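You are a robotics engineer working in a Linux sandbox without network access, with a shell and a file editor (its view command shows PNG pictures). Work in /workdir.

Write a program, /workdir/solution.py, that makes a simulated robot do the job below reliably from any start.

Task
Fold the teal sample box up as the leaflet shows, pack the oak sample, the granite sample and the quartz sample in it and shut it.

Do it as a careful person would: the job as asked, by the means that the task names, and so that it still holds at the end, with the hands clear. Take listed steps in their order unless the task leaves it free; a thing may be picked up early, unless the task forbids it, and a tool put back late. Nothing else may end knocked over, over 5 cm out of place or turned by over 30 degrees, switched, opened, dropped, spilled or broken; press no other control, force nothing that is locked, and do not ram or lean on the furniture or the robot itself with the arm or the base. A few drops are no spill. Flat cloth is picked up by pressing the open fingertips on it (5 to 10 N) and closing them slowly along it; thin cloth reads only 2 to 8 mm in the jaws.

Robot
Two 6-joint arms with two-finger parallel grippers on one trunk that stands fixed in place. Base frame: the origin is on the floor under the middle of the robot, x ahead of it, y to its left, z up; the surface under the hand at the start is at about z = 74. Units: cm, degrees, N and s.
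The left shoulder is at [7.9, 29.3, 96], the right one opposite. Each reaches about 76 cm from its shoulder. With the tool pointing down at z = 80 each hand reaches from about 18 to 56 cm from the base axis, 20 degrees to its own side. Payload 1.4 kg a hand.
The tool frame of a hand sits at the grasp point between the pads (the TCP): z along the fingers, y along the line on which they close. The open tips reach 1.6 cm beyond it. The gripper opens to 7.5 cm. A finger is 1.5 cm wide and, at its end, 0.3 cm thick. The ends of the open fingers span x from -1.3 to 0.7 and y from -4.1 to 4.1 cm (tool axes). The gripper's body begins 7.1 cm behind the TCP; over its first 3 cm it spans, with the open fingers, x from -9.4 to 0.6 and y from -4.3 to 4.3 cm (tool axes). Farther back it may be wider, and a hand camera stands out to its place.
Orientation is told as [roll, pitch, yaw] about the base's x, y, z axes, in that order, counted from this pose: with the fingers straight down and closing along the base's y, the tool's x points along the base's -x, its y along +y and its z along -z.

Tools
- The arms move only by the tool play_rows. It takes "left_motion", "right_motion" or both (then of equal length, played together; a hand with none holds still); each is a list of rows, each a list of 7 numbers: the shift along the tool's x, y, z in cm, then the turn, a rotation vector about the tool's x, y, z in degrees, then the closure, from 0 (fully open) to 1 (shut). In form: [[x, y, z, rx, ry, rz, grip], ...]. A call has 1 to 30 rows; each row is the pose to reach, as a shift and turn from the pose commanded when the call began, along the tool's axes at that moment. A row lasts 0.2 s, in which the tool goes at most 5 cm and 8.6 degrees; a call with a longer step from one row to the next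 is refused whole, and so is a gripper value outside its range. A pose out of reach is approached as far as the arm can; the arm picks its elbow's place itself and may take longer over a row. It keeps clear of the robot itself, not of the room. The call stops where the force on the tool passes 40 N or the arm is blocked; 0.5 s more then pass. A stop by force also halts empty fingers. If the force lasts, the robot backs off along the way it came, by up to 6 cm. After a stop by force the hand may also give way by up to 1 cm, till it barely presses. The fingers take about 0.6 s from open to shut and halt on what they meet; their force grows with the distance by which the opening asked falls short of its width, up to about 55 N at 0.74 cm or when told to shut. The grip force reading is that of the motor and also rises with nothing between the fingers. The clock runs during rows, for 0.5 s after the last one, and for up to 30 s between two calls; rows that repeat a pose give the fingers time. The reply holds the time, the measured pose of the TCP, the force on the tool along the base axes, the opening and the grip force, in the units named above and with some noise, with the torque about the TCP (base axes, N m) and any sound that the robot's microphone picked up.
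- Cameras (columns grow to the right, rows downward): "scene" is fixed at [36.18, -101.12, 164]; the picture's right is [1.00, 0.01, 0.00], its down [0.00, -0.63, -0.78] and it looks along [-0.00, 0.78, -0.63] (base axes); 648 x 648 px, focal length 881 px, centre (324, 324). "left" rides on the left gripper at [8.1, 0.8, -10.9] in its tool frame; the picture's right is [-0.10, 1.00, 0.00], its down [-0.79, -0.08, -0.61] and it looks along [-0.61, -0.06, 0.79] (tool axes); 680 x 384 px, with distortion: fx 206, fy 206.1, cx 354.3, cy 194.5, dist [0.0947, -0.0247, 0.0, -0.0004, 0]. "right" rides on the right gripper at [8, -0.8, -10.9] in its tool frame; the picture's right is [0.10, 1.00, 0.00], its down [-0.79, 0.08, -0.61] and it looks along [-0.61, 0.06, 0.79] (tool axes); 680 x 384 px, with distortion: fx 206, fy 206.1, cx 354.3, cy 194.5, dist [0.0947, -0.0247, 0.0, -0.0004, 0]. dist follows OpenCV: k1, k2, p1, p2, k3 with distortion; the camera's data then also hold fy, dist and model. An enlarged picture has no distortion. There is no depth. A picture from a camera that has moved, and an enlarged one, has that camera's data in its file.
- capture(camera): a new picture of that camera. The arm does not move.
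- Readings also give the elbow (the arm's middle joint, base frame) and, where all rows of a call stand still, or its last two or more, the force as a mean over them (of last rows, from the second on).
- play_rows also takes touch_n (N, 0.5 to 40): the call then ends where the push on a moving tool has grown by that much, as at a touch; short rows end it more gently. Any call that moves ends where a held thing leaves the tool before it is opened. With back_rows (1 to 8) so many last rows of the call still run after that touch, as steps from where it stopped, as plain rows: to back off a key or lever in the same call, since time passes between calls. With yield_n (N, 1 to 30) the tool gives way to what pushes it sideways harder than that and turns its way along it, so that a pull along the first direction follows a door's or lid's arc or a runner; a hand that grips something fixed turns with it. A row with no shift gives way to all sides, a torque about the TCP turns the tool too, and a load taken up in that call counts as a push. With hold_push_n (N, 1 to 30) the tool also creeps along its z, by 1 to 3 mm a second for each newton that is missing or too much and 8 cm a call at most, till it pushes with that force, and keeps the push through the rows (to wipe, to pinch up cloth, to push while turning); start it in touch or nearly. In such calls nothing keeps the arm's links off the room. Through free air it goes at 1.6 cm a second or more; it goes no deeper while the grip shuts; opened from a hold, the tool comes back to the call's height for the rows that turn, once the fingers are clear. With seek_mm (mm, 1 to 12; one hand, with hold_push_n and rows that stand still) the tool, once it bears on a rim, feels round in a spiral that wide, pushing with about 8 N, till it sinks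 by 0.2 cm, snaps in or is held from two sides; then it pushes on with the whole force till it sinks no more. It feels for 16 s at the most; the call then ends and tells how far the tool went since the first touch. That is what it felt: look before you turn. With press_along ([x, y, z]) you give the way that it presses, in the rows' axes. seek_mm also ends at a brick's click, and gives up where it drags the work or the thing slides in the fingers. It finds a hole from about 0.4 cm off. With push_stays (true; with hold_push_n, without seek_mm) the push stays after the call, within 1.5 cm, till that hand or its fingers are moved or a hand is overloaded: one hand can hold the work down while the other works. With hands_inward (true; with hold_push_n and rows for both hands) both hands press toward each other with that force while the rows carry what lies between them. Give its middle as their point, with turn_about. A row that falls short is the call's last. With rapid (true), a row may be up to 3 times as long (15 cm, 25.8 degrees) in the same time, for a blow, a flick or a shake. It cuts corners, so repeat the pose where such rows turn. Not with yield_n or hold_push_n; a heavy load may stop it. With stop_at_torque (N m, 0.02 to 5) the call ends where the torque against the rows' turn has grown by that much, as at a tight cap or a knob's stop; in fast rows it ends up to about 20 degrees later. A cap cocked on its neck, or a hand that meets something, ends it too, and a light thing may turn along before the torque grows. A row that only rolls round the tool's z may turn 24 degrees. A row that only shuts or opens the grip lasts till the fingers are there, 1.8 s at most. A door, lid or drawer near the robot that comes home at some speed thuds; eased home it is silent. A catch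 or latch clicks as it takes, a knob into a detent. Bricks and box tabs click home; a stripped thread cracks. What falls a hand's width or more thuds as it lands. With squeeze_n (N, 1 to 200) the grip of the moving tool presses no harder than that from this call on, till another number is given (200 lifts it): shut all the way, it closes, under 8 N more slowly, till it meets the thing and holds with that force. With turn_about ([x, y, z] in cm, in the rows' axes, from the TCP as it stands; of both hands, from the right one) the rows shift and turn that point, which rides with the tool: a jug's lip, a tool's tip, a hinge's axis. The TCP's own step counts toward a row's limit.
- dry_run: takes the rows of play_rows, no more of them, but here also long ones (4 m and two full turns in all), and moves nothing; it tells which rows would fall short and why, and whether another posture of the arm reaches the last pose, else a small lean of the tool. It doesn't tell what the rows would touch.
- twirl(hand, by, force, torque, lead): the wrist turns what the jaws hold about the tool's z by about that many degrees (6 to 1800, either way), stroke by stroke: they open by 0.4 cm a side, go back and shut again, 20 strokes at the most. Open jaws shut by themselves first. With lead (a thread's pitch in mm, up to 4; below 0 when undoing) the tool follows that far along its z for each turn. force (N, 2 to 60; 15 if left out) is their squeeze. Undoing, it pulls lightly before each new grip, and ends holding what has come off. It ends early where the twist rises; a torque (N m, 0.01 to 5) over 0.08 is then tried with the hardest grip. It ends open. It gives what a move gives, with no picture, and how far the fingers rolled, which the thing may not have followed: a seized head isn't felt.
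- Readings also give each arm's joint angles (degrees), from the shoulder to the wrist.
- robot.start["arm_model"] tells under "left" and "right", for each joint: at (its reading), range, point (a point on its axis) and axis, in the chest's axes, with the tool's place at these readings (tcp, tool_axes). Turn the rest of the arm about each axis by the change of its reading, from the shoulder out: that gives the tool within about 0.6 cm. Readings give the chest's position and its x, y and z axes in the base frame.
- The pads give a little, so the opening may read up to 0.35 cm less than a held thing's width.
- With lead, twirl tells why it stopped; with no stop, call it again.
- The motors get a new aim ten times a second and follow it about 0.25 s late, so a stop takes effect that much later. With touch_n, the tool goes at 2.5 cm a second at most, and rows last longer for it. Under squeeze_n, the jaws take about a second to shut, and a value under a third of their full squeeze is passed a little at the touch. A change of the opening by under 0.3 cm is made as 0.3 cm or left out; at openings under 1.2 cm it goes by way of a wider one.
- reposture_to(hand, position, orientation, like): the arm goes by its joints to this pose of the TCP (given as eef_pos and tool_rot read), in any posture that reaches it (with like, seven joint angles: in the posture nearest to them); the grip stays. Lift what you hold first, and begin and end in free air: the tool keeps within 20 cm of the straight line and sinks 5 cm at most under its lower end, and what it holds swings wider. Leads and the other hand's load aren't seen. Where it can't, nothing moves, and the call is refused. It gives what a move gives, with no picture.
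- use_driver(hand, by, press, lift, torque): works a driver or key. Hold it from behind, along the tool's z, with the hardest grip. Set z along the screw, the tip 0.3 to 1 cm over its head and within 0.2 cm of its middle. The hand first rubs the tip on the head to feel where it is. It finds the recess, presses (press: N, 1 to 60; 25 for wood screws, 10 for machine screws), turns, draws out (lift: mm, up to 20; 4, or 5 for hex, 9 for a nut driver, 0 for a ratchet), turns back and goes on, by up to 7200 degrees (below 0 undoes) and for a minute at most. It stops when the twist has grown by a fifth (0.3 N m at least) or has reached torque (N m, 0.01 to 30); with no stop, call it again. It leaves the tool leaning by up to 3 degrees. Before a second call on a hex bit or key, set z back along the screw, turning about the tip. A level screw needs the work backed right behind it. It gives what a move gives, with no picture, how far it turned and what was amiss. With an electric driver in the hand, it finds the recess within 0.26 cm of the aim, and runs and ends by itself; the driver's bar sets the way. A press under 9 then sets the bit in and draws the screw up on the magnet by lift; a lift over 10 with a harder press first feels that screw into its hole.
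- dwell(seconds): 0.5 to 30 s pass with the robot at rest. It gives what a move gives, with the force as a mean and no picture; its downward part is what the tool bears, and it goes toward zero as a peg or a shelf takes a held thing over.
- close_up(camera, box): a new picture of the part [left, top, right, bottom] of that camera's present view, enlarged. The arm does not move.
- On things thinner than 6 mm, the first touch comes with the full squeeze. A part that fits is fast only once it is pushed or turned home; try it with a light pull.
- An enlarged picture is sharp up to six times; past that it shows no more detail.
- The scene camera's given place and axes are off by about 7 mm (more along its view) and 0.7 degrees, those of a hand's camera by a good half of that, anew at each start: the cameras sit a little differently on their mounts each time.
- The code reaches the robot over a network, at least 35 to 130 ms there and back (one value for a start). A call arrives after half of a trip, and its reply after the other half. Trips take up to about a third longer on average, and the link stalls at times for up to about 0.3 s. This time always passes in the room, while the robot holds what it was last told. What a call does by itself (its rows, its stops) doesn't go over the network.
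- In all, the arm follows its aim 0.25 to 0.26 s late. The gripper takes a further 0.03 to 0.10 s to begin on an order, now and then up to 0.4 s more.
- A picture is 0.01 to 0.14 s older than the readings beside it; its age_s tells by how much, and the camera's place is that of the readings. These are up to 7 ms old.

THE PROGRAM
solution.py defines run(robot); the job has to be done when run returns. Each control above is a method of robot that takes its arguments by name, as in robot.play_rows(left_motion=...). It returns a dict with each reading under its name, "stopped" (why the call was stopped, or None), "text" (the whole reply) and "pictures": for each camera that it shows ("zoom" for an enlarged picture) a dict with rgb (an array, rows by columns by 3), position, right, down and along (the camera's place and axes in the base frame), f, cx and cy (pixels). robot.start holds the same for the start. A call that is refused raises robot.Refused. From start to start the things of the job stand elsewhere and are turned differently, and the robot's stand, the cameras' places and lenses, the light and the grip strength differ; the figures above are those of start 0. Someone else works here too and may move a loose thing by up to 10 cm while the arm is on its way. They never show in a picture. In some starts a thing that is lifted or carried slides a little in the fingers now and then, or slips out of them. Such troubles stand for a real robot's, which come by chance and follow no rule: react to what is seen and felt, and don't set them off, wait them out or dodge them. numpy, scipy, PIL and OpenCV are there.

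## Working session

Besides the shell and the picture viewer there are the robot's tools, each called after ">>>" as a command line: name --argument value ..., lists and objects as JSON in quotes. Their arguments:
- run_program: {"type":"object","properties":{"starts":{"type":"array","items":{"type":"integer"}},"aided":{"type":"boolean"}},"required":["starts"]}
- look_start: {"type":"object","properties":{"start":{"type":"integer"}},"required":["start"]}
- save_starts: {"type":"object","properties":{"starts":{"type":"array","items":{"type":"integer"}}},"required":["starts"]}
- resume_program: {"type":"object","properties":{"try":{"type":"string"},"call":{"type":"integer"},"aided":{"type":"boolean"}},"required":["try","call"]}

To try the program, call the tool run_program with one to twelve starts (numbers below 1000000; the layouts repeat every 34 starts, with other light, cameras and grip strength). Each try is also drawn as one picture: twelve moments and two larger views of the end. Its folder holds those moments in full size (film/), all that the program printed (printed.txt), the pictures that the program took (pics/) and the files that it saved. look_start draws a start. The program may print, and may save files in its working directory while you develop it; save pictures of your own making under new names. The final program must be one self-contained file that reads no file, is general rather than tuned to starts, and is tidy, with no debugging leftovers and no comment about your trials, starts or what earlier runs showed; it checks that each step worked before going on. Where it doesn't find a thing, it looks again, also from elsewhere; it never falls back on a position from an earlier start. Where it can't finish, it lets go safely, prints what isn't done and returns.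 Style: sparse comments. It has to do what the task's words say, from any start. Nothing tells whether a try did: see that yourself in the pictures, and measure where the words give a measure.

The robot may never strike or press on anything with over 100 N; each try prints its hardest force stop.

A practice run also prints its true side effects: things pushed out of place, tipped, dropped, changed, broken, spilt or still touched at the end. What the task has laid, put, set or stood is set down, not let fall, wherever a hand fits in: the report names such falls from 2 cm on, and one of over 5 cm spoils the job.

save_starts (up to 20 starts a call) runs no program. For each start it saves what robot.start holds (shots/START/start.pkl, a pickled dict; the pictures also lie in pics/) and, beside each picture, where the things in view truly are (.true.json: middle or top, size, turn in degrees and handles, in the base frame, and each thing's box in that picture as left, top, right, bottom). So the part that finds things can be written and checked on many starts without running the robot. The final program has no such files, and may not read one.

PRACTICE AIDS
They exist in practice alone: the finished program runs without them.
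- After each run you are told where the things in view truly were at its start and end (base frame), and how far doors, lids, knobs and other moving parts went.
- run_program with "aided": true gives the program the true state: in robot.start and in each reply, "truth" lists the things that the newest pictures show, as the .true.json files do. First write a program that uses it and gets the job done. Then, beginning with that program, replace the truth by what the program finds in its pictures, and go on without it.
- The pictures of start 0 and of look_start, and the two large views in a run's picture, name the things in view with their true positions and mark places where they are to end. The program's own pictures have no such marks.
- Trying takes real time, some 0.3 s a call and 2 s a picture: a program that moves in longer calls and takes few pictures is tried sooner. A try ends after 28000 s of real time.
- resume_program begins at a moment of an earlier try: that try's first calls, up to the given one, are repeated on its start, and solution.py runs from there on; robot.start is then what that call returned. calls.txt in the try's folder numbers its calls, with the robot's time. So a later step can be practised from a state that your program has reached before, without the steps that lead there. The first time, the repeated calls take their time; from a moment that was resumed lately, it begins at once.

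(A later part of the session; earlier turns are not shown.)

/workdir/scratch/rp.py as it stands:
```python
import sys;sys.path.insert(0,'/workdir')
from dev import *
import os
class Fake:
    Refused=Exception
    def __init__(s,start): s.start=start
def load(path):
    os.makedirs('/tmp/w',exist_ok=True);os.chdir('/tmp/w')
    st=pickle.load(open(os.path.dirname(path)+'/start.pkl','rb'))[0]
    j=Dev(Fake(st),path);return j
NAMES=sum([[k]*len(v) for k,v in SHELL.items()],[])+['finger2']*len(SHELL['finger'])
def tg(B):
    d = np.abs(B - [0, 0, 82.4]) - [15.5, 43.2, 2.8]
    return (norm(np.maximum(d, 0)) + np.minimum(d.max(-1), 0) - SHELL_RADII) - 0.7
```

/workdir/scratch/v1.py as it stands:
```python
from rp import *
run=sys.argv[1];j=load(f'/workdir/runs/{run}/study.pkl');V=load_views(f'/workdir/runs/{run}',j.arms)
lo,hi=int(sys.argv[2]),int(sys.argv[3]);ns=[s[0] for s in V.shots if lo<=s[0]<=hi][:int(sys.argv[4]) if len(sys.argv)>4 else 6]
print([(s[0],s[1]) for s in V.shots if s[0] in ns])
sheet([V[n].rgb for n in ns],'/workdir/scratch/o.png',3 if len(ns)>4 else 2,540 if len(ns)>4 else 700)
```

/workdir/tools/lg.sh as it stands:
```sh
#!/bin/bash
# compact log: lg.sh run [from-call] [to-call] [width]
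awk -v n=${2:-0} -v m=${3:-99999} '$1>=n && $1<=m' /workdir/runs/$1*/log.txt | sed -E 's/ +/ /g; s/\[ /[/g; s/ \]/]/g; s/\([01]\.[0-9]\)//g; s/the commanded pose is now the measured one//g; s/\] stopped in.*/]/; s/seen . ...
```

>>> run_program --starts '[171,177,181,184,193,196,199,203]'

```text
start 171: the program ran to its end; ended at 1231 s after 797 calls; force stops 0; side effects: none; picture: runs/102_start171/film.png
truly, at the start (base frame, cm): teal sample box middle [42.2, -12.4, 74.1], turned -3.0 degrees; oak sample middle [39.4, 25.2, 75.0], turned -3.0 degrees; teal sample box inside top [42.2, -12.3, 74.3], turned -3.0 degrees; granite sample middle [36.8, -53.4, 75.0], turned -172.0 degrees; quartz sample middle [55.3, -40.5, 75.0], turned 8.0 degrees; teal sample box left back ear middle [30.7, -1.2, 74.1], turned to 0.0 degrees (shut 90.0, open 0.0); teal sample box left front ear middle [29.5, -22.5, 74.1], turned to -0.0 degrees (shut 90.0, open 0.0); teal sample box left lid wing middle [32.2, 9.2, 74.1], turned to 0.0 degrees (shut 90.0, open 0.0); teal sample box left side middle [30.1, -11.8, 74.1], turned to 0.0 degrees (shut 90.0, open 0.0); teal sample box inner wall middle [41.3, -28.6, 74.1], turned to 0.0 degrees (shut 90.0, open 0.0); teal sample box wall top middle [41.5, -25.8, 74.1], turned to -0.0 degrees (shut 90.0, open 0.0); teal sample box front wall middle [41.6, -23.1, 74.1], turned to -0.0 degrees (shut 90.0, open 0.0); teal sample box back wall middle [42.8, -1.8, 74.1], turned to -0.0 degrees (shut 90.0, open 0.0); teal sample box lid middle [43.3, 8.3, 74.1], turned to 0.0 degrees (shut 90.0, open 0.0); teal sample box lid flap middle [43.8, 17.9, 74.1], turned to 0.0 degrees (shut 90.0, open 0.0); teal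 sample box right front ear middle [53.7, -23.8, 74.1], turned to -0.0 degrees (shut 90.0, open 0.0)
truly, at the end (base frame, cm): teal sample box middle [35.4, -9.6, 74.1], turned -19.0 degrees; oak sample middle [35.2, -9.0, 75.3], turned -111.0 degrees; teal sample box inside top [35.5, -9.4, 74.3], turned -19.0 degrees; granite sample middle [30.4, -7.2, 75.3], turned -109.0 degrees; quartz sample middle [40.6, -10.9, 75.3], turned 71.0 degrees; teal sample box wall top middle [32.8, -17.0, 79.1], turned to 89.1 degrees (shut 90.0, open 0.0); teal sample box front wall middle [32.7, -17.3, 76.6], turned to 89.4 degrees (shut 90.0, open 0.0); teal sample box inner wall middle [33.0, -16.6, 76.7], turned to 90.1 degrees (shut 90.0, open 0.0); teal sample box right front ear middle [39.2, -19.2, 76.6], turned to 89.6 degrees (shut 90.0, open 0.0); teal sample box lid flap middle [33.1, -16.2, 76.4], turned to 84.9 degrees (shut 90.0, open 0.0); teal sample box left front ear middle [26.5, -14.8, 76.6], turned to 89.6 degrees (shut 90.0, open 0.0); teal sample box lid middle [35.6, -8.9, 78.7], turned to 94.8 degrees (shut 90.0, open 0.0); teal sample box right side middle [44.5, -12.7, 76.6], turned to 89.7 degrees (shut 90.0, open 0.0); teal sample box right lid wing middle [44.1, -12.1, 76.8], turned to 95.3 degrees (shut 90.0, open 0.0); teal sample box left side middle [26.3, -6.4, 76.6], turned to 89.7 degrees (shut 90.0, open 0.0); teal sample box left lid wing middle [26.9, -6.1, 76.8], turned to 89.7 degrees (shut 90.0, open 0.0)
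truly, parts that move: teal sample box left back ear turns from 90 (shut) to 0 (open) degrees: 0 at the start, -78.9 to 172 on the way, 89.6 at the end; teal sample box left front ear turns from 90 (shut) to 0 (open) degrees: -0 at the start, -78.9 to 172 on the way, 89.6 at the end; teal sample box left lid wing turns from 90 (shut) to 0 (open) degrees: 0 at the start, 0 to 172 on the way, 89.7 at the end; teal sample box left side turns from 90 (shut) to 0 (open) degrees: 0 at the start, 0 to 161.2 on the way, 89.7 at the end; teal sample box inner wall turns from 90 (shut) to 0 (open) degrees: 0 at the start, 0 to 110.7 on the way, 90.1 at the end; teal sample box wall top turns from 90 (shut) to 0 (open) degrees: -0 at the start, -0 to 97.5 on the way, 89.1 at the end; teal sample box front wall turns from 90 (shut) to 0 (open) degrees: -0 at the start, -0.1 to 90 on the way, 89.4 at the end; teal sample box back wall turns from 90 (shut) to 0 (open) degrees: -0 at the start, -0.3 to 90.6 on the way, 87.6 at the end
<study@53> cr-rs=21 sw-rs=93 cr-ls=28 sw-ls=95 <sides@171> tu-rfe=94 tu-lfe=93 <ears@227> cr-iw=23 ro- la- <wall@317> tu-rbe=94 ca-o (38,3,-5) tu-lbe=95 cr-rw=4 cr-rw=30 sw-rw=97 (35,-8,-18) cr-lw=28 sw-lw=97 cr-f=25 sw-f=68 <folded@625> ca-o ca-g ca-q <packed@725> li- sh- [the box is not where it was] sh-

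start 177: the program ran to its end; ended at 1533 s after 1006 calls; force stops 0; side effects: none; picture: runs/102_start177/film.png
truly, at the start (base frame, cm): teal sample box middle [47.2, 0.7, 74.1], turned -18.0 degrees; oak sample middle [56.5, 40.4, 75.0], turned -35.0 degrees; teal sample box inside top [47.3, 0.8, 74.3], turned -18.0 degrees; granite sample middle [37.6, -31.6, 75.0], turned 99.0 degrees; quartz sample middle [53.9, -32.9, 75.0], turned -89.0 degrees; teal sample box inner wall middle [42.2, -14.7, 74.1], turned to 0.0 degrees (shut 90.0, open 0.0); teal sample box wall top middle [43.1, -12.1, 74.1], turned to -0.0 degrees (shut 90.0, open 0.0); teal sample box left front ear middle [32.4, -5.8, 74.1], turned to -0.0 degrees (shut 90.0, open 0.0); teal sample box left back ear middle [39.0, 14.5, 74.1], turned to 0.0 degrees (shut 90.0, open 0.0); teal sample box front wall middle [43.9, -9.4, 74.1], turned to -0.0 degrees (shut 90.0, open 0.0); teal sample box left side middle [35.7, 4.4, 74.1], turned to 0.0 degrees (shut 90.0, open 0.0); teal sample box left lid wing middle [43.1, 24.1, 74.1], turned to 0.0 degrees (shut 90.0, open 0.0); teal sample box right front ear middle [55.4, -13.3, 74.1], turned to -0.0 degrees (shut 90.0, open 0.0); teal sample box back wall middle [50.5, 10.8, 74.1], turned to -0.0 degrees (shut 90.0, open 0.0); teal sample box lid middle [53.6, 20.4, 74.1], turned to 0.0 degrees (shut 90.0, open 0.0); teal sample box right side middle [58.7, -3.1, 74.1], turned to 0.0 degrees (shut 90.0, open 0.0)
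truly, at the end (base frame, cm): teal sample box middle [38.1, -2.6, 74.1], turned -7.0 degrees; oak sample middle [37.8, -2.1, 75.3], turned -98.0 degrees; teal sample box inside top [38.2, -2.4, 74.3], turned -7.0 degrees; granite sample middle [32.7, -1.4, 75.3], turned 83.0 degrees; quartz sample middle [43.6, -2.9, 75.3], turned -97.0 degrees; teal sample box wall top middle [37.1, -10.4, 79.0], turned to 92.3 degrees (shut 90.0, open 0.0); teal sample box front wall middle [37.1, -10.7, 76.6], turned to 89.4 degrees (shut 90.0, open 0.0); teal sample box left front ear middle [30.4, -9.5, 76.6], turned to 89.6 degrees (shut 90.0, open 0.0); teal sample box inner wall middle [37.2, -10.0, 76.6], turned to 86.9 degrees (shut 90.0, open 0.0); teal sample box lid flap middle [37.2, -9.5, 76.4], turned to 84.9 degrees (shut 90.0, open 0.0); teal sample box right front ear middle [43.8, -11.2, 76.6], turned to 89.6 degrees (shut 90.0, open 0.0); teal sample box left back ear middle [32.3, 6.1, 76.6], turned to 89.5 degrees (shut 90.0, open 0.0); teal sample box back wall middle [39.2, 5.6, 76.6], turned to 87.6 degrees (shut 90.0, open 0.0); teal sample box lid middle [38.2, -1.9, 78.7], turned to 94.8 degrees (shut 90.0, open 0.0); teal sample box left side middle [28.5, -1.3, 76.6], turned to 89.7 degrees (shut 90.0, open 0.0); teal sample box left lid wing middle [29.0, -0.9, 76.8], turned to 89.5 degrees (shut 90.0, open 0.0)
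truly, parts that move: teal sample box inner wall turns from 90 (shut) to 0 (open) degrees: 0 at the start, -0.3 to 109.7 on the way, 86.9 at the end; teal sample box wall top turns from 90 (shut) to 0 (open) degrees: -0 at the start, -0 to 97.6 on the way, 92.3 at the end; teal sample box left front ear turns from 90 (shut) to 0 (open) degrees: -0 at the start, -77.7 to 172 on the way, 89.6 at the end; teal sample box left back ear turns from 90 (shut) to 0 (open) degrees: 0 at the start, -77.7 to 172 on the way, 89.5 at the end; teal sample box front wall turns from 90 (shut) to 0 (open) degrees: -0 at the start, -0.1 to 90 on the way, 89.4 at the end; teal sample box left side turns from 90 (shut) to 0 (open) degrees: 0 at the start, 0 to 160.7 on the way, 89.7 at the end; teal sample box left lid wing turns from 90 (shut) to 0 (open) degrees: 0 at the start, 0 to 169.2 on the way, 89.5 at the end; teal sample box right front ear turns from 90 (shut) to 0 (open) degrees: -0 at the start, -78.8 to 172 on the way, 89.6 at the end
<study@53> [a finger slid] cr-rs=-0 cr-ls=19 sw-ls=94 [a finger slid] cr-rs=-0 [a finger slid] cr-rs=-0 (39,0,22) cr-rs=24 sw-rs=94 <sides@261> tu-rfe=93 (41,0,-7) tu-lfe=93 <ears@336> cr-iw=19 tu-lfe=98 ro- la- <wall@453> tu-lbe=96 tu-rbe=95 cr-rw=11 sw-rw=82 sw-rw=85 (35,-8,-17) sw-rw=99 (35,-11,-25) [a finger slid] cr-lw=-0 cr-lw=27 sw-lw=92 cr-f=26 [the finger slid down to the crease] sw-f=52 sw-f=69 <folded@832> (38,-2,-6) ca-o ca-g ca-q <packed@949> li- sh-

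start 181: the program ran to its end; ended at 2775 s after 1803 calls; force stops 0; side effects: none; picture: runs/102_start181/film.png
truly, at the start (base frame, cm): teal sample box middle [45.3, 16.1, 74.1], turned -174.0 degrees; oak sample middle [32.9, 43.7, 75.0], turned -72.0 degrees; teal sample box inside top [45.4, 15.9, 74.3], turned -174.0 degrees; granite sample middle [41.8, -29.2, 75.0], turned 147.0 degrees; quartz sample middle [53.2, -27.2, 75.0], turned -108.0 degrees; teal sample box right side middle [33.3, 14.9, 74.1], turned to 0.0 degrees (shut 90.0, open 0.0); teal sample box right lid wing middle [36.3, -5.9, 74.1], turned to 0.0 degrees (shut 90.0, open 0.0); teal sample box right back ear middle [34.3, 4.4, 74.1], turned to 0.0 degrees (shut 90.0, open 0.0); teal sample box right front ear middle [32.3, 25.6, 74.1], turned to -0.0 degrees (shut 90.0, open 0.0); teal sample box front wall middle [44.3, 26.7, 74.1], turned to -0.0 degrees (shut 90.0, open 0.0); teal sample box back wall middle [46.4, 5.5, 74.1], turned to -0.0 degrees (shut 90.0, open 0.0); teal sample box lid middle [47.3, -4.5, 74.1], turned to 0.0 degrees (shut 90.0, open 0.0); teal sample box wall top middle [44.0, 29.4, 74.1], turned to -0.0 degrees (shut 90.0, open 0.0); teal sample box lid flap middle [48.3, -14.2, 74.1], turned to 0.0 degrees (shut 90.0, open 0.0); teal sample box inner wall middle [43.8, 32.2, 74.1], turned to 0.0 degrees (shut 90.0, open 0.0); teal sample box left side middle [57.4, 17.3, 74.1], turned to 0.0 degrees (shut 90.0, open 0.0)
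truly, at the end (base frame, cm): teal sample box middle [29.7, 21.7, 74.1], turned -145.0 degrees; oak sample middle [29.8, 20.7, 75.3], turned 122.0 degrees; teal sample box inside top [29.8, 21.5, 74.3], turned -145.0 degrees; granite sample middle [25.2, 18.2, 75.3], turned -55.0 degrees; quartz sample middle [34.5, 23.9, 75.3], turned 124.0 degrees; teal sample box lid flap middle [35.3, 13.8, 93.3], turned to 66.8 degrees (shut 90.0, open 0.0); teal sample box wall top middle [25.2, 28.1, 79.1], turned to 90.0 degrees (shut 90.0, open 0.0); teal sample box left lid wing middle [42.7, 18.7, 85.2], turned to 99.0 degrees (shut 90.0, open 0.0); teal sample box inner wall middle [25.4, 27.8, 76.6], turned to 89.2 degrees (shut 90.0, open 0.0); teal sample box front wall middle [25.0, 28.3, 76.6], turned to 89.4 degrees (shut 90.0, open 0.0); teal sample box left side middle [37.6, 27.2, 76.6], turned to 91.5 degrees (shut 90.0, open 0.0); teal sample box lid middle [36.5, 12.1, 84.9], turned to 52.5 degrees (shut 90.0, open 0.0); teal sample box right front ear middle [19.7, 24.2, 76.6], turned to 89.6 degrees (shut 90.0, open 0.0); teal sample box right lid wing middle [27.8, 8.3, 85.2], turned to 87.7 degrees (shut 90.0, open 0.0); teal sample box left back ear middle [39.7, 19.3, 76.5], turned to 93.8 degrees (shut 90.0, open 0.0); teal sample box right side middle [21.8, 16.1, 76.6], turned to 89.3 degrees (shut 90.0, open 0.0)
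truly, parts that move: teal sample box right side turns from 90 (shut) to 0 (open) degrees: 0 at the start, 0 to 161.6 on the way, 89.3 at the end; teal sample box right lid wing turns from 90 (shut) to 0 (open) degrees: 0 at the start, 0 to 172 on the way, 87.7 at the end; teal sample box right back ear turns from 90 (shut) to 0 (open) degrees: 0 at the start, -78.9 to 172 on the way, 88.4 at the end; teal sample box right front ear turns from 90 (shut) to 0 (open) degrees: -0 at the start, -78.9 to 170.9 on the way, 89.6 at the end; teal sample box front wall turns from 90 (shut) to 0 (open) degrees: -0 at the start, -0.1 to 90.5 on the way, 89.4 at the end; teal sample box back wall turns from 90 (shut) to 0 (open) degrees: -0 at the start, -0.3 to 90.7 on the way, 39.2 at the end; teal sample box lid turns from 90 (shut) to 0 (open) degrees: 0 at the start, -0.1 to 89.3 on the way, 52.5 at the end; teal sample box wall top turns from 90 (shut) to 0 (open) degrees: -0 at the start, -0.1 to 97.7 on the way, 90 at the end
<study@53> cr-ls=-0 cr-ls=6 ca-g cr-iw=22 (38,-1,158) (38,-1,157) cr-ls=26 sw-ls=93 cr-rs=21 sw-rs=95 <sides@310> tu-lfe=94 ca-q (38,0,187) tu-rfe=91 <ears@411> ro- la- <wall@482> tu-rbe=97 (37,3,185) tu-lbe=96 cr-rw=0 cr-rw=0 (34,8,197) cr-rw=15 [the finger slid down to the crease] sw-rw=12 sw-rw=103 (35,8,190) cr-lw=22 sw-lw=80 sw-lw=101 cr-f=25 sw-f=68 <folded@878> ca-o ca-g ca-q <packed@982> li- sh- [the lid caught on something] sh- [the box is not where it was] (34,12,189) (38,3,184) [the lid caught on something] sh- [the lid caught on something] sh- [the lid caught on something] sh- (38,3,177) [the lid caught on something] sh- sh- sh- [the lid caught on something] sh- (36,3,183) [the lid caught on something] sh- sh- [the lid caught on something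] sh- [the lid caught on something] sh- [the lid caught on something] sh- [the box is not where it was] (36,12,186) (37,3,191) [the lid caught on something] sh- sh- [the lid caught on something] sh- sh- [the lid caught on something] sh- sh- [the box is not where it was] FAILED: the box was lost from view

start 184: the program ran to its end; ended at 1293 s after 841 calls; force stops 0; side effects: none; picture: runs/102_start184/film.png
truly, at the start (base frame, cm): teal sample box middle [39.2, -9.9, 74.1], turned 37.0 degrees; oak sample middle [44.4, 34.4, 75.0], turned -52.0 degrees; teal sample box inside top [39.1, -9.8, 74.3], turned 37.0 degrees; granite sample middle [27.1, -37.8, 75.0], turned 59.0 degrees; quartz sample middle [46.0, -37.7, 75.0], turned -18.0 degrees; teal sample box lid middle [26.8, 6.6, 74.1], turned to -0.0 degrees (shut 90.0, open 0.0); teal sample box back wall middle [32.8, -1.4, 74.1], turned to -0.0 degrees (shut 90.0, open 0.0); teal sample box left lid wing middle [17.7, 0.2, 74.1], turned to 0.0 degrees (shut 90.0, open 0.0); teal sample box left back ear middle [23.2, -8.7, 74.1], turned to 0.0 degrees (shut 90.0, open 0.0); teal sample box lid flap middle [20.9, 14.4, 74.1], turned to 0.0 degrees (shut 90.0, open 0.0); teal sample box right lid wing middle [35.4, 13.6, 74.1], turned to 0.0 degrees (shut 90.0, open 0.0); teal sample box right back ear middle [42.5, 5.8, 74.1], turned to 0.0 degrees (shut 90.0, open 0.0); teal sample box left side middle [29.6, -17.2, 74.1], turned to 0.0 degrees (shut 90.0, open 0.0); teal sample box left front ear middle [36.0, -25.8, 74.1], turned to -0.0 degrees (shut 90.0, open 0.0); teal sample box right side middle [48.9, -2.6, 74.1], turned to 0.0 degrees (shut 90.0, open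 0.0); teal sample box front wall middle [45.6, -18.4, 74.1], turned to -0.0 degrees (shut 90.0, open 0.0)
truly, at the end (base frame, cm): teal sample box middle [33.8, -9.6, 74.1], turned -25.0 degrees; oak sample middle [33.5, -9.2, 75.3], turned 64.0 degrees; teal sample box inside top [33.8, -9.5, 74.3], turned -25.0 degrees; granite sample middle [29.1, -6.6, 75.3], turned 65.0 degrees; quartz sample middle [38.9, -11.5, 75.3], turned 65.0 degrees; teal sample box wall top middle [30.5, -16.8, 79.0], turned to 91.9 degrees (shut 90.0, open 0.0); teal sample box right front ear middle [36.6, -19.6, 76.6], turned to 89.6 degrees (shut 90.0, open 0.0); teal sample box front wall middle [30.3, -17.1, 76.6], turned to 89.4 degrees (shut 90.0, open 0.0); teal sample box inner wall middle [30.6, -16.4, 76.6], turned to 87.3 degrees (shut 90.0, open 0.0); teal sample box lid flap middle [30.8, -16.0, 76.5], turned to 85.2 degrees (shut 90.0, open 0.0); teal sample box left front ear middle [24.4, -13.9, 76.6], turned to 89.6 degrees (shut 90.0, open 0.0); teal sample box lid middle [34.0, -9.0, 78.8], turned to 94.5 degrees (shut 90.0, open 0.0); teal sample box right side middle [42.5, -13.7, 76.6], turned to 89.7 degrees (shut 90.0, open 0.0); teal sample box right lid wing middle [42.1, -12.9, 76.9], turned to 98.4 degrees (shut 90.0, open 0.0); teal sample box left lid wing middle [25.6, -5.4, 76.9], turned to 90.2 degrees (shut 90.0, open 0.0); teal sample box left side middle [25.0, -5.6, 76.6], turned to 89.7 degrees (shut 90.0, open 0.0)
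truly, parts that move: teal sample box lid turns from 90 (shut) to 0 (open) degrees: -0 at the start, -0.1 to 94.8 on the way, 94.5 at the end; teal sample box back wall turns from 90 (shut) to 0 (open) degrees: -0 at the start, -1 to 90.6 on the way, 87.6 at the end; teal sample box left lid wing turns from 90 (shut) to 0 (open) degrees: 0 at the start, 0 to 172 on the way, 90.2 at the end; teal sample box left back ear turns from 90 (shut) to 0 (open) degrees: 0 at the start, -60.4 to 172 on the way, 89.7 at the end; teal sample box lid flap turns from 90 (shut) to 0 (open) degrees: 0 at the start, 0 to 137.1 on the way, 85.2 at the end; teal sample box right lid wing turns from 90 (shut) to 0 (open) degrees: 0 at the start, 0 to 172 on the way, 98.4 at the end; teal sample box right back ear turns from 90 (shut) to 0 (open) degrees: 0 at the start, -78.9 to 172 on the way, 93.3 at the end; teal sample box left side turns from 90 (shut) to 0 (open) degrees: 0 at the start, 0 to 155.2 on the way, 89.7 at the end
<study@53> cr-rs=27 cr-ls=27 sw-rs=95 sw-ls=91 <sides@171> tu-rfe=94 [the oak sample is not where it was] ca-o (38,-0,-0) tu-lfe=93 <ears@259> cr-iw=24 ro- la- <wall@350> tu-lbe=96 (38,-3,-5) tu-rbe=95 cr-lw=0 cr-lw=0 (35,-8,-18) cr-lw=26 sw-lw=96 cr-rw=17 (34,-8,-25) sw-rw=99 cr-f=27 sw-f=75 <folded@663> ca-o ca-g ca-q <packed@760> li- sh-

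start 193: the program ran to its end; ended at 1507 s after 991 calls; force stops 0; side effects: none; picture: runs/102_start193/film.png
truly, at the start (base frame, cm): teal sample box middle [45.7, -8.3, 74.1], turned -2.0 degrees; oak sample middle [53.2, 36.6, 75.0], turned 139.0 degrees; teal sample box inside top [45.7, -8.1, 74.3], turned -2.0 degrees; granite sample middle [41.7, -32.0, 75.0], turned 4.0 degrees; quartz sample middle [52.2, -43.9, 75.0], turned 14.0 degrees; teal sample box left back ear middle [33.9, 2.7, 74.1], turned to 0.0 degrees (shut 90.0, open 0.0); teal sample box left lid wing middle [35.3, 13.1, 74.1], turned to 0.0 degrees (shut 90.0, open 0.0); teal sample box left side middle [33.6, -7.9, 74.1], turned to 0.0 degrees (shut 90.0, open 0.0); teal sample box back wall middle [46.0, 2.3, 74.1], turned to -0.0 degrees (shut 90.0, open 0.0); teal sample box lid middle [46.3, 12.4, 74.1], turned to 0.0 degrees (shut 90.0, open 0.0); teal sample box left front ear middle [33.2, -18.7, 74.1], turned to -0.0 degrees (shut 90.0, open 0.0); teal sample box lid flap middle [46.6, 22.1, 74.1], turned to 0.0 degrees (shut 90.0, open 0.0); teal sample box front wall middle [45.3, -18.9, 74.1], turned to -0.0 degrees (shut 90.0, open 0.0); teal sample box right back ear middle [58.1, 1.9, 74.1], turned to 0.0 degrees (shut 90.0, open 0.0); teal sample box wall top middle [45.2, -21.7, 74.1], turned to -0.0 degrees (shut 90.0, open 0.0); teal sample box right lid wing middle [57.4, 12.4, 74.1], turned to 0.0 degrees (shut 90.0, open 0.0)
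truly, at the end (base frame, cm): teal sample box middle [36.2, -8.8, 74.1], turned -28.0 degrees; oak sample middle [36.2, -8.3, 75.3], turned -120.0 degrees; teal sample box inside top [36.3, -8.7, 74.3], turned -28.0 degrees; granite sample middle [31.7, -5.4, 75.3], turned 62.0 degrees; quartz sample middle [41.0, -11.5, 75.3], turned 62.0 degrees; teal sample box wall top middle [32.5, -15.8, 79.0], turned to 91.3 degrees (shut 90.0, open 0.0); teal sample box front wall middle [32.3, -16.0, 76.6], turned to 89.4 degrees (shut 90.0, open 0.0); teal sample box inner wall middle [32.7, -15.4, 76.6], turned to 87.8 degrees (shut 90.0, open 0.0); teal sample box lid flap middle [32.9, -15.0, 76.4], turned to 84.9 degrees (shut 90.0, open 0.0); teal sample box left front ear middle [26.5, -12.6, 76.6], turned to 89.6 degrees (shut 90.0, open 0.0); teal sample box lid middle [36.5, -8.2, 78.7], turned to 94.8 degrees (shut 90.0, open 0.0); teal sample box right side middle [44.7, -13.4, 76.6], turned to 89.7 degrees (shut 90.0, open 0.0); teal sample box right lid wing middle [44.4, -12.7, 76.8], turned to 95.7 degrees (shut 90.0, open 0.0); teal sample box left lid wing middle [28.2, -4.0, 76.8], turned to 87.9 degrees (shut 90.0, open 0.0); teal sample box left side middle [27.7, -4.3, 76.6], turned to 89.7 degrees (shut 90.0, open 0.0); teal sample box left back ear middle [33.8, 1.3, 76.6], turned to 89.5 degrees (shut 90.0, open 0.0)
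truly, parts that move: teal sample box left back ear turns from 90 (shut) to 0 (open) degrees: 0 at the start, -78.9 to 172 on the way, 89.5 at the end; teal sample box left lid wing turns from 90 (shut) to 0 (open) degrees: 0 at the start, 0 to 159.9 on the way, 87.9 at the end; teal sample box left side turns from 90 (shut) to 0 (open) degrees: 0 at the start, 0 to 161.4 on the way, 89.7 at the end; teal sample box back wall turns from 90 (shut) to 0 (open) degrees: -0 at the start, -0.6 to 90.6 on the way, 87.6 at the end; teal sample box lid turns from 90 (shut) to 0 (open) degrees: 0 at the start, -0.2 to 94.9 on the way, 94.8 at the end; teal sample box left front ear turns from 90 (shut) to 0 (open) degrees: -0 at the start, -78.9 to 172 on the way, 89.6 at the end; teal sample box lid flap turns from 90 (shut) to 0 (open) degrees: 0 at the start, 0 to 132.2 on the way, 84.9 at the end; teal sample box front wall turns from 90 (shut) to 0 (open) degrees: -0 at the start, -0 to 90 on the way, 89.4 at the end
<study@53> cr-rs=-0 cr-rs=-0 cr-f=26 (39,-1,21) cr-rs=23 sw-rs=94 (40,-0,36) (40,3,37) cr-ls=24 sw-ls=95 <sides@304> (38,0,-7) tu-rfe=94 ca-o (41,0,-7) tu-lfe=93 <ears@427> cr-iw=21 ro- la- <wall@511> tu-lbe=95 (38,0,-11) tu-rbe=96 cr-rw=-0 cr-rw=23 sw-rw=82 sw-rw=98 (35,-8,-24) cr-lw=26 [the finger slid down to the crease] sw-lw=44 sw-lw=87 sw-f=72 <folded@830> ca-o ca-g ca-q <packed@933> li- sh-

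start 196: the program ran to its end; ended at 1496 s after 960 calls; force stops 1, the hardest at 40 N; side effects: none; picture: runs/102_start196/film.png
truly, at the start (base frame, cm): teal sample box middle [33.8, 8.7, 74.1], turned -161.0 degrees; oak sample middle [32.2, 44.6, 75.0], turned -156.0 degrees; teal sample box inside top [33.8, 8.5, 74.3], turned -161.0 degrees; granite sample middle [25.8, -29.2, 75.0], turned 36.0 degrees; quartz sample middle [57.9, -36.2, 75.0], turned -156.0 degrees; teal sample box front wall middle [30.2, 18.7, 74.1], turned to -0.0 degrees (shut 90.0, open 0.0); teal sample box wall top middle [29.3, 21.3, 74.1], turned to -0.0 degrees (shut 90.0, open 0.0); teal sample box left front ear middle [41.6, 22.8, 74.1], turned to -0.0 degrees (shut 90.0, open 0.0); teal sample box inner wall middle [28.4, 23.9, 74.1], turned to 0.0 degrees (shut 90.0, open 0.0); teal sample box left side middle [45.2, 12.7, 74.1], turned to 0.0 degrees (shut 90.0, open 0.0); teal sample box right back ear middle [25.9, -5.3, 74.1], turned to 0.0 degrees (shut 90.0, open 0.0); teal sample box right front ear middle [18.8, 14.8, 74.1], turned to -0.0 degrees (shut 90.0, open 0.0); teal sample box right lid wing middle [30.3, -14.9, 74.1], turned to 0.0 degrees (shut 90.0, open 0.0); teal sample box right side middle [22.3, 4.6, 74.1], turned to 0.0 degrees (shut 90.0, open 0.0); teal sample box back wall middle [37.3, -1.4, 74.1], turned to -0.0 degrees (shut 90.0, open 0.0); teal sample box lid middle [40.7, -10.9, 74.1], turned to 0.0 degrees (shut 90.0, open 0.0)
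truly, at the end (base frame, cm): teal sample box middle [34.6, 9.7, 74.1], turned -163.0 degrees; oak sample middle [34.1, 8.8, 75.3], turned 105.0 degrees; teal sample box inside top [34.6, 9.6, 74.3], turned -163.0 degrees; granite sample middle [29.3, 8.0, 75.3], turned 106.0 degrees; quartz sample middle [39.7, 10.5, 75.3], turned -74.0 degrees; teal sample box wall top middle [32.3, 17.2, 79.0], turned to 91.4 degrees (shut 90.0, open 0.0); teal sample box front wall middle [32.2, 17.6, 76.6], turned to 89.4 degrees (shut 90.0, open 0.0); teal sample box inner wall middle [32.4, 16.9, 76.6], turned to 87.8 degrees (shut 90.0, open 0.0); teal sample box left front ear middle [38.7, 19.2, 76.6], turned to 89.6 degrees (shut 90.0, open 0.0); teal sample box lid flap middle [32.5, 16.4, 76.4], turned to 85.1 degrees (shut 90.0, open 0.0); teal sample box right front ear middle [25.8, 15.3, 76.6], turned to 89.6 degrees (shut 90.0, open 0.0); teal sample box lid middle [34.8, 9.1, 78.7], turned to 94.6 degrees (shut 90.0, open 0.0); teal sample box left lid wing middle [43.3, 11.9, 76.9], turned to 97.2 degrees (shut 90.0, open 0.0); teal sample box left side middle [43.8, 12.6, 76.6], turned to 89.7 degrees (shut 90.0, open 0.0); teal sample box right lid wing middle [25.9, 6.6, 76.8], turned to 90.2 degrees (shut 90.0, open 0.0); teal sample box right side middle [25.3, 6.9, 76.6], turned to 89.7 degrees (shut 90.0, open 0.0)
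truly, parts that move: teal sample box front wall turns from 90 (shut) to 0 (open) degrees: -0 at the start, -0.1 to 90 on the way, 89.4 at the end; teal sample box wall top turns from 90 (shut) to 0 (open) degrees: -0 at the start, -0 to 96.7 on the way, 91.4 at the end; teal sample box left front ear turns from 90 (shut) to 0 (open) degrees: -0 at the start, -78.1 to 172 on the way, 89.6 at the end; teal sample box inner wall turns from 90 (shut) to 0 (open) degrees: 0 at the start, 0 to 110.2 on the way, 87.8 at the end; teal sample box left side turns from 90 (shut) to 0 (open) degrees: 0 at the start, 0 to 160.8 on the way, 89.7 at the end; teal sample box right back ear turns from 90 (shut) to 0 (open) degrees: 0 at the start, -78.9 to 172 on the way, 89.7 at the end; teal sample box right front ear turns from 90 (shut) to 0 (open) degrees: -0 at the start, -78.9 to 172 on the way, 89.6 at the end; teal sample box right lid wing turns from 90 (shut) to 0 (open) degrees: 0 at the start, 0 to 172 on the way, 90.2 at the end
<study@53> cr-ls=23 sw-ls=94 ca-g (39,0,158) cr-rs=0 cr-rs=22 [the finger slid down to the crease] sw-rs=19 sw-rs=95 <sides@269> tu-rfe=94 (38,-0,171) tu-lfe=95 <ears@343> cr-iw=23 ro- la- <wall@443> tu-rbe=96 (37,-0,184) tu-lbe=96 cr-rw=0 cr-rw=0 (35,8,198) cr-rw=26 sw-rw=97 cr-lw=6 cr-lw=27 sw-lw=85 sw-lw=99 cr-f=25 sw-f=71 <folded@798> ca-o ca-g ca-q <packed@900> li- sh-

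start 199: the program ran to its end; ended at 1260 s after 801 calls; force stops 0; side effects: none; picture: runs/102_start199/film.png
truly, at the start (base frame, cm): teal sample box middle [46.1, -9.8, 74.1], turned -14.0 degrees; oak sample middle [47.7, 45.4, 75.0], turned 122.0 degrees; teal sample box inside top [46.1, -9.6, 74.3], turned -14.0 degrees; granite sample middle [42.4, -41.3, 75.0], turned 18.0 degrees; quartz sample middle [56.4, -30.9, 75.0], turned -170.0 degrees; teal sample box left back ear middle [36.8, 3.3, 74.1], turned to 0.0 degrees (shut 90.0, open 0.0); teal sample box left side middle [34.3, -6.9, 74.1], turned to 0.0 degrees (shut 90.0, open 0.0); teal sample box left lid wing middle [40.2, 13.3, 74.1], turned to 0.0 degrees (shut 90.0, open 0.0); teal sample box left front ear middle [31.8, -17.4, 74.1], turned to -0.0 degrees (shut 90.0, open 0.0); teal sample box inner wall middle [42.3, -25.5, 74.1], turned to 0.0 degrees (shut 90.0, open 0.0); teal sample box wall top middle [42.9, -22.8, 74.1], turned to -0.0 degrees (shut 90.0, open 0.0); teal sample box front wall middle [43.6, -20.1, 74.1], turned to -0.0 degrees (shut 90.0, open 0.0); teal sample box back wall middle [48.6, 0.5, 74.1], turned to -0.0 degrees (shut 90.0, open 0.0); teal sample box lid middle [50.9, 10.4, 74.1], turned to 0.0 degrees (shut 90.0, open 0.0); teal sample box right front ear middle [55.3, -23.1, 74.1], turned to -0.0 degrees (shut 90.0, open 0.0); teal sample box lid flap middle [53.2, 19.7, 74.1], turned to 0.0 degrees (shut 90.0, open 0.0)
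truly, at the end (base frame, cm): teal sample box middle [35.4, -9.5, 74.1], turned -18.0 degrees; oak sample middle [35.1, -9.7, 75.3], turned -110.0 degrees; teal sample box inside top [35.5, -9.3, 74.3], turned -18.0 degrees; granite sample middle [30.3, -7.7, 75.3], turned 72.0 degrees; quartz sample middle [40.7, -10.8, 75.3], turned -109.0 degrees; teal sample box wall top middle [32.9, -17.0, 79.0], turned to 91.7 degrees (shut 90.0, open 0.0); teal sample box front wall middle [32.8, -17.3, 76.6], turned to 89.4 degrees (shut 90.0, open 0.0); teal sample box inner wall middle [33.0, -16.6, 76.6], turned to 87.4 degrees (shut 90.0, open 0.0); teal sample box lid flap middle [33.2, -16.2, 76.4], turned to 84.9 degrees (shut 90.0, open 0.0); teal sample box left front ear middle [26.5, -14.8, 76.6], turned to 89.6 degrees (shut 90.0, open 0.0); teal sample box lid middle [35.6, -8.8, 78.7], turned to 94.8 degrees (shut 90.0, open 0.0); teal sample box right side middle [44.6, -12.6, 76.6], turned to 89.7 degrees (shut 90.0, open 0.0); teal sample box right lid wing middle [44.1, -11.9, 76.8], turned to 94.8 degrees (shut 90.0, open 0.0); teal sample box left side middle [26.2, -6.4, 76.6], turned to 89.7 degrees (shut 90.0, open 0.0); teal sample box left lid wing middle [26.8, -6.1, 76.8], turned to 89.9 degrees (shut 90.0, open 0.0); teal sample box right back ear middle [44.4, -4.2, 76.6], turned to 89.5 degrees (shut 90.0, open 0.0)
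truly, parts that move: teal sample box left back ear turns from 90 (shut) to 0 (open) degrees: 0 at the start, -78.9 to 172 on the way, 89.5 at the end; teal sample box left side turns from 90 (shut) to 0 (open) degrees: 0 at the start, 0 to 161.2 on the way, 89.7 at the end; teal sample box left lid wing turns from 90 (shut) to 0 (open) degrees: 0 at the start, 0 to 172 on the way, 89.9 at the end; teal sample box left front ear turns from 90 (shut) to 0 (open) degrees: -0 at the start, -78.9 to 172 on the way, 89.6 at the end; teal sample box inner wall turns from 90 (shut) to 0 (open) degrees: 0 at the start, -0.1 to 111.9 on the way, 87.4 at the end; teal sample box wall top turns from 90 (shut) to 0 (open) degrees: -0 at the start, -0 to 97.1 on the way, 91.7 at the end; teal sample box front wall turns from 90 (shut) to 0 (open) degrees: -0 at the start, -0.1 to 90.1 on the way, 89.4 at the end; teal sample box back wall turns from 90 (shut) to 0 (open) degrees: -0 at the start, -0.3 to 90.6 on the way, 87.6 at the end
<study@53> cr-ls=28 sw-ls=95 cr-rs=6 cr-rs=20 sw-rs=91 <sides@196> tu-lfe=93 (38,-0,-8) tu-rfe=94 <ears@273> cr-iw=23 ro- la- <wall@362> (38,3,-5) tu-lbe=95 (38,-3,2) tu-rbe=96 cr-rw=25 sw-rw=96 (35,-8,-17) cr-lw=27 sw-lw=96 cr-f=26 sw-f=69 <folded@634> ca-o ca-g ca-q <packed@743> li- sh-

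start 203: the program ran to its end; ended at 1811 s after 1141 calls; force stops 0; side effects: none; picture: runs/102_start203/film.png
truly, at the start (base frame, cm): teal sample box middle [36.9, -9.9, 74.1], turned -10.0 degrees; oak sample middle [47.9, 33.3, 75.0], turned 55.0 degrees; teal sample box inside top [37.0, -9.8, 74.3], turned -10.0 degrees; granite sample middle [48.9, -33.5, 75.0], turned -146.0 degrees; quartz sample middle [32.6, -38.5, 75.0], turned -34.0 degrees; teal sample box inner wall middle [34.2, -25.9, 74.1], turned to -0.0 degrees (shut 90.0, open 0.0); teal sample box wall top middle [34.7, -23.2, 74.1], turned to -0.0 degrees (shut 90.0, open 0.0); teal sample box front wall middle [35.2, -20.4, 74.1], turned to -0.0 degrees (shut 90.0, open 0.0); teal sample box left back ear middle [26.8, 2.5, 74.1], turned to 0.0 degrees (shut 90.0, open 0.0); teal sample box left front ear middle [23.2, -18.5, 74.1], turned to -0.0 degrees (shut 90.0, open 0.0); teal sample box left lid wing middle [29.5, 12.7, 74.1], turned to 0.0 degrees (shut 90.0, open 0.0); teal sample box left side middle [25.0, -7.9, 74.1], turned to 0.0 degrees (shut 90.0, open 0.0); teal sample box back wall middle [38.7, 0.5, 74.1], turned to -0.0 degrees (shut 90.0, open 0.0); teal sample box right front ear middle [47.1, -22.6, 74.1], turned to -0.0 degrees (shut 90.0, open 0.0); teal sample box lid middle [40.4, 10.5, 74.1], turned to 0.0 degrees (shut 90.0, open 0.0); teal sample box right side middle [48.9, -12.0, 74.1], turned to 0.0 degrees (shut 90.0, open 0.0)
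truly, at the end (base frame, cm): teal sample box middle [34.8, -10.0, 74.1], turned -23.0 degrees; oak sample middle [34.4, -10.2, 75.3], turned -113.0 degrees; teal sample box inside top [34.9, -9.8, 74.3], turned -23.0 degrees; granite sample middle [29.7, -7.7, 75.3], turned -113.0 degrees; quartz sample middle [40.0, -11.7, 75.3], turned 67.0 degrees; teal sample box wall top middle [31.7, -17.2, 79.0], turned to 92.6 degrees (shut 90.0, open 0.0); teal sample box right front ear middle [37.9, -19.8, 76.5], turned to 89.6 degrees (shut 90.0, open 0.0); teal sample box front wall middle [31.6, -17.5, 76.6], turned to 89.4 degrees (shut 90.0, open 0.0); teal sample box inner wall middle [31.9, -16.8, 76.6], turned to 86.5 degrees (shut 90.0, open 0.0); teal sample box lid flap middle [32.1, -16.4, 76.5], turned to 85.3 degrees (shut 90.0, open 0.0); teal sample box left front ear middle [25.5, -14.5, 76.6], turned to 89.6 degrees (shut 90.0, open 0.0); teal sample box lid middle [35.1, -9.3, 78.8], turned to 94.4 degrees (shut 90.0, open 0.0); teal sample box right side middle [43.6, -13.7, 76.6], turned to 91.5 degrees (shut 90.0, open 0.0); teal sample box right lid wing middle [43.3, -13.1, 76.9], turned to 95.3 degrees (shut 90.0, open 0.0); teal sample box left lid wing middle [26.5, -5.9, 76.9], turned to 89.9 degrees (shut 90.0, open 0.0); teal sample box left side middle [25.9, -6.2, 76.6], turned to 89.7 degrees (shut 90.0, open 0.0)
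truly, parts that move: teal sample box inner wall turns from 90 (shut) to 0 (open) degrees: -0 at the start, -0.1 to 111 on the way, 86.5 at the end; teal sample box wall top turns from 90 (shut) to 0 (open) degrees: -0 at the start, -0.3 to 97.5 on the way, 92.6 at the end; teal sample box front wall turns from 90 (shut) to 0 (open) degrees: -0 at the start, -0.1 to 90.3 on the way, 89.4 at the end; teal sample box left back ear turns from 90 (shut) to 0 (open) degrees: 0 at the start, -65.3 to 172 on the way, 89.7 at the end; teal sample box left front ear turns from 90 (shut) to 0 (open) degrees: -0 at the start, -55.7 to 172 on the way, 89.6 at the end; teal sample box left lid wing turns from 90 (shut) to 0 (open) degrees: 0 at the start, 0 to 165.4 on the way, 89.9 at the end; teal sample box left side turns from 90 (shut) to 0 (open) degrees: 0 at the start, 0 to 156.7 on the way, 89.7 at the end; teal sample box back wall turns from 90 (shut) to 0 (open) degrees: -0 at the start, -0.2 to 90.6 on the way, 87.6 at the end
<study@53> cr-rs=21 sw-rs=94 cr-ls=26 (39,0,29) sw-ls=94 <sides@199> ca-o (38,-0,0) tu-lfe=92 tu-rfe=94 <ears@305> cr-iw=19 tu-lfe=97 ro- la- <wall@432> tu-lbe=97 (36,0,2) tu-rbe=96 cr-rw=22 sw-rw=97 (35,-8,-17) cr-lw=10 cr-lw=32 [the finger slid down to the crease] sw-lw=46 [the finger slid down to the crease] sw-lw=48 (35,-8,-18) [the finger slid down to the crease] sw-lw=52 [the finger slid down to the crease] sw-lw=51 [the finger slid down to the crease] sw-lw=53 (35,-8,-25) [the finger slid down to the crease] sw-lw=53 [the finger slid down to the crease] sw-lw=58 sw-lw=95 cr-f=25 sw-f=73 <folded@967> [the oak sample is not where it was] ca-o ca-o ca-g ca-q <packed@1080> li- sh-
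```

```bash
cd /workdir; ls -d runs/102_*
```

```text
runs/102_start171
runs/102_start177
runs/102_start181
runs/102_start184
runs/102_start193
runs/102_start196
runs/102_start199
runs/102_start203
```

```bash
cd /workdir; bash tools/lg.sh 102_start181 982 1075 210; echo ----; bash tools/lg.sh 102_start171 725 9999 210; cd scratch; python v1.py 102_start181 1005 1062 12
```

```text
982 seen 0.72 [34. 9.9 187.9] ls 91 rs 90 lfe 101 rfe 95 lbe 95 rbe 97 fw 87 wt 100 iw 90 lw 101 rw 102 f 68 
982 shutting the lid [('lift_lid', None)] [1.4]
989 grip r tip [28.2 -14.5 75.8] rpy [-0. -30. 98.] F [0.3 -0.3 1.4] w 0.26 [28.1 -14.6 75.8]
1000 seen 0.68 [33.9 10. 187.6] ls 92 rs 90 lfe 102 rfe 101 lbe 95 rbe 98 fw 88 wt 101 iw 90 bw 14 lw 101 rw 90 f 69 
1000 shutting the lid [('shut', None)] [1.5]
1010 swung r tip [33.7 9.8 83.6] rpy [8. 19. -58.] F [-1. -1.2 1.6] w 0.00 [34. 9.7 83.3]
1011 
1014 tuck l tip [32.9 16.9 82.8] rpy [-28. 6. 18.] F [-0.2 3.1 -1.9] w 0.00 [33.1 16.3 83.2]
1015 
1016 lower r tip [33.7 10.3 82.6] rpy [8. 19. -58.] F [-0.8 -2.4 5.] w 0.00 [33.9 10.3 81.9]
1016 tuck l tip [32.9 17. 80.8] rpy [-28. 6. 18.] F [-0.6 1.2 -0.6] w 0.00 [33. 16.9 80.8]
1017 
1018 lower r tip [33.6 10.6 81.9] rpy [8. 20. -58.] F [-0.6 -2.1 8.8] w 0.00 [33.8 10.6 80.8]
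1018 tuck l tip [32.9 17.3 79.9] rpy [-28. 6. 18.] F [-0.1 2.1 -3.3] w 0.00 [33. 17.2 80.2]
1019 
1023 pressed r tip [33.6 10.1 79.2] rpy [7. 17. -59.] F [-0.6 -0.3 14.1] w 0.00 [33.8 10.8 79.2]
1024 
1035 seen 0.60 [33.8 10.8 188.2] ls 91 rs 90 lfe 100 rfe 102 lbe 90 rbe 92 fw 87 wt 101 iw 89 bw 52 l 53 lw 98 rw 90 f 120 
1035 shutting the lid [('shut', None)] [1.3]
1044 swung r tip [34.8 6.2 85.3] rpy [-8. 6. -60.] F [1. -11.6 10.5] w 0.00 [33.8 10.5 83.3]
1045 
1046 trouble: the lid caught on something
1051 route gap -0.3
1058 seen 0.63 [33.8 11.6 188.8] ls 92 rs 89 lfe 102 rfe 104 lbe 93 rbe 98 fw 88 wt 100 iw 89 bw 51 l 55 lw 98 rw 88 f 41 
1058 shutting the lid [('shut', None)] [1.7]
1058 station 1.5 1.8 [38. 2. 185.] 6
1058 bring [38. 2. 185.] left side []
1065 trouble: the box is not where it was
1075 seen 0.59 [33.7 11.7 188.5] ls 91 rs 90 lfe 101 rfe 104 lbe 96 rbe 96 fw 88 wt 100 iw 89 bw 31 l 53 lw 102 rw 90 f 54 
1075 bring [38. 2. 185.] left side []
----
725 seen 0.76 [34.6 -9.2 -18.6] ls 90 rs 91 lfe 103 rfe 92 lbe 96 rbe 94 fw 89 wt 98 iw 90 lw 96 rw 97 f 68 
725 shutting the lid [('lift_lid', None)] [3.3]
732 grip l tip [33.3 16. 75.6] rpy [0. -30. -109.] F [0.2 0.4 0.9] w 0.24 [33.4 16. 75.7]
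743 seen 0.73 [34.6 -9.3 -18.3] ls 89 rs 91 lfe 102 rfe 97 lbe 97 rbe 95 fw 88 wt 99 iw 90 bw 14 lw 90 rw 98 f 71 
743 shutting the lid [('shut', None)] [1.6]
753 swung l tip [34.2 -9.1 83.8] rpy [-4. 20. 59.] F [-0.1 0.8 1.9] w 0.00 [34.7 -9. 83.3]
754 
757 tuck r tip [32.2 -15.6 82.8] rpy [27. 11. -37.] F [-1.3 -2.4 -2.1] w 0.00 [32.6 -15.3 83.2]
758 
759 lower l tip [34.1 -9.3 82.6] rpy [-4. 20. 59.] F [-0.1 2.2 4.3] w 0.00 [34.5 -9.6 81.9]
759 tuck r tip [32.3 -15.8 80.9] rpy [28. 11. -37.] F [-1. -1.2 -0.5] w 0.00 [32.4 -15.9 80.8]
760 
761 lower l tip [34. -9.6 81.] rpy [-4. 20. 59.] F [-0.8 0.3 4.5] w 0.00 [34.4 -9.9 80.8]
761 tuck r tip [32.4 -16. 80.4] rpy [28. 10. -37.] F [-0.6 -2.5 -0.4] w 0.00 [32.3 -16.2 80.2]
762 
766 pressed l tip [33.9 -8.9 78.6] rpy [-2. 17. 60.] F [-0.4 0.3 14.] w 0.00 [34.3 -10. 79.2]
767 
776 seen 0.65 [34.5 -9.3 -18.6] ls 90 rs 95 lfe 102 rfe 97 lbe 97 rbe 95 fw 89 wt 98 iw 89 bw 87 l 87 lw 90 rw 98 f 27 
776 shutting the lid [('shut', None)] [1.5]
781 trouble: the box is not where it was
790 seen 0.67 [34.4 -9.2 -18.7] ls 90 rs 96 lfe 102 rfe 97 lbe 97 rbe 95 fw 89 wt 99 iw 90 bw 88 l 87 lw 88 rw 98 f 13 
797 seen 0.65 [34.4 -9.2 -18.7] ls 90 rs 96 lfe 102 rfe 97 lbe 97 rbe 95 fw 89 wt 99 iw 90 bw 87 l 88 lw 86 rw 98 f 12 
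[(1005, None), (1011, None), (1015, None), (1017, None), (1019, None), (1024, None), (1031, 'left'), (1032, 'left'), (1033, 'right'), (1034, 'right'), (1035, None), (1039, 'left')]
```

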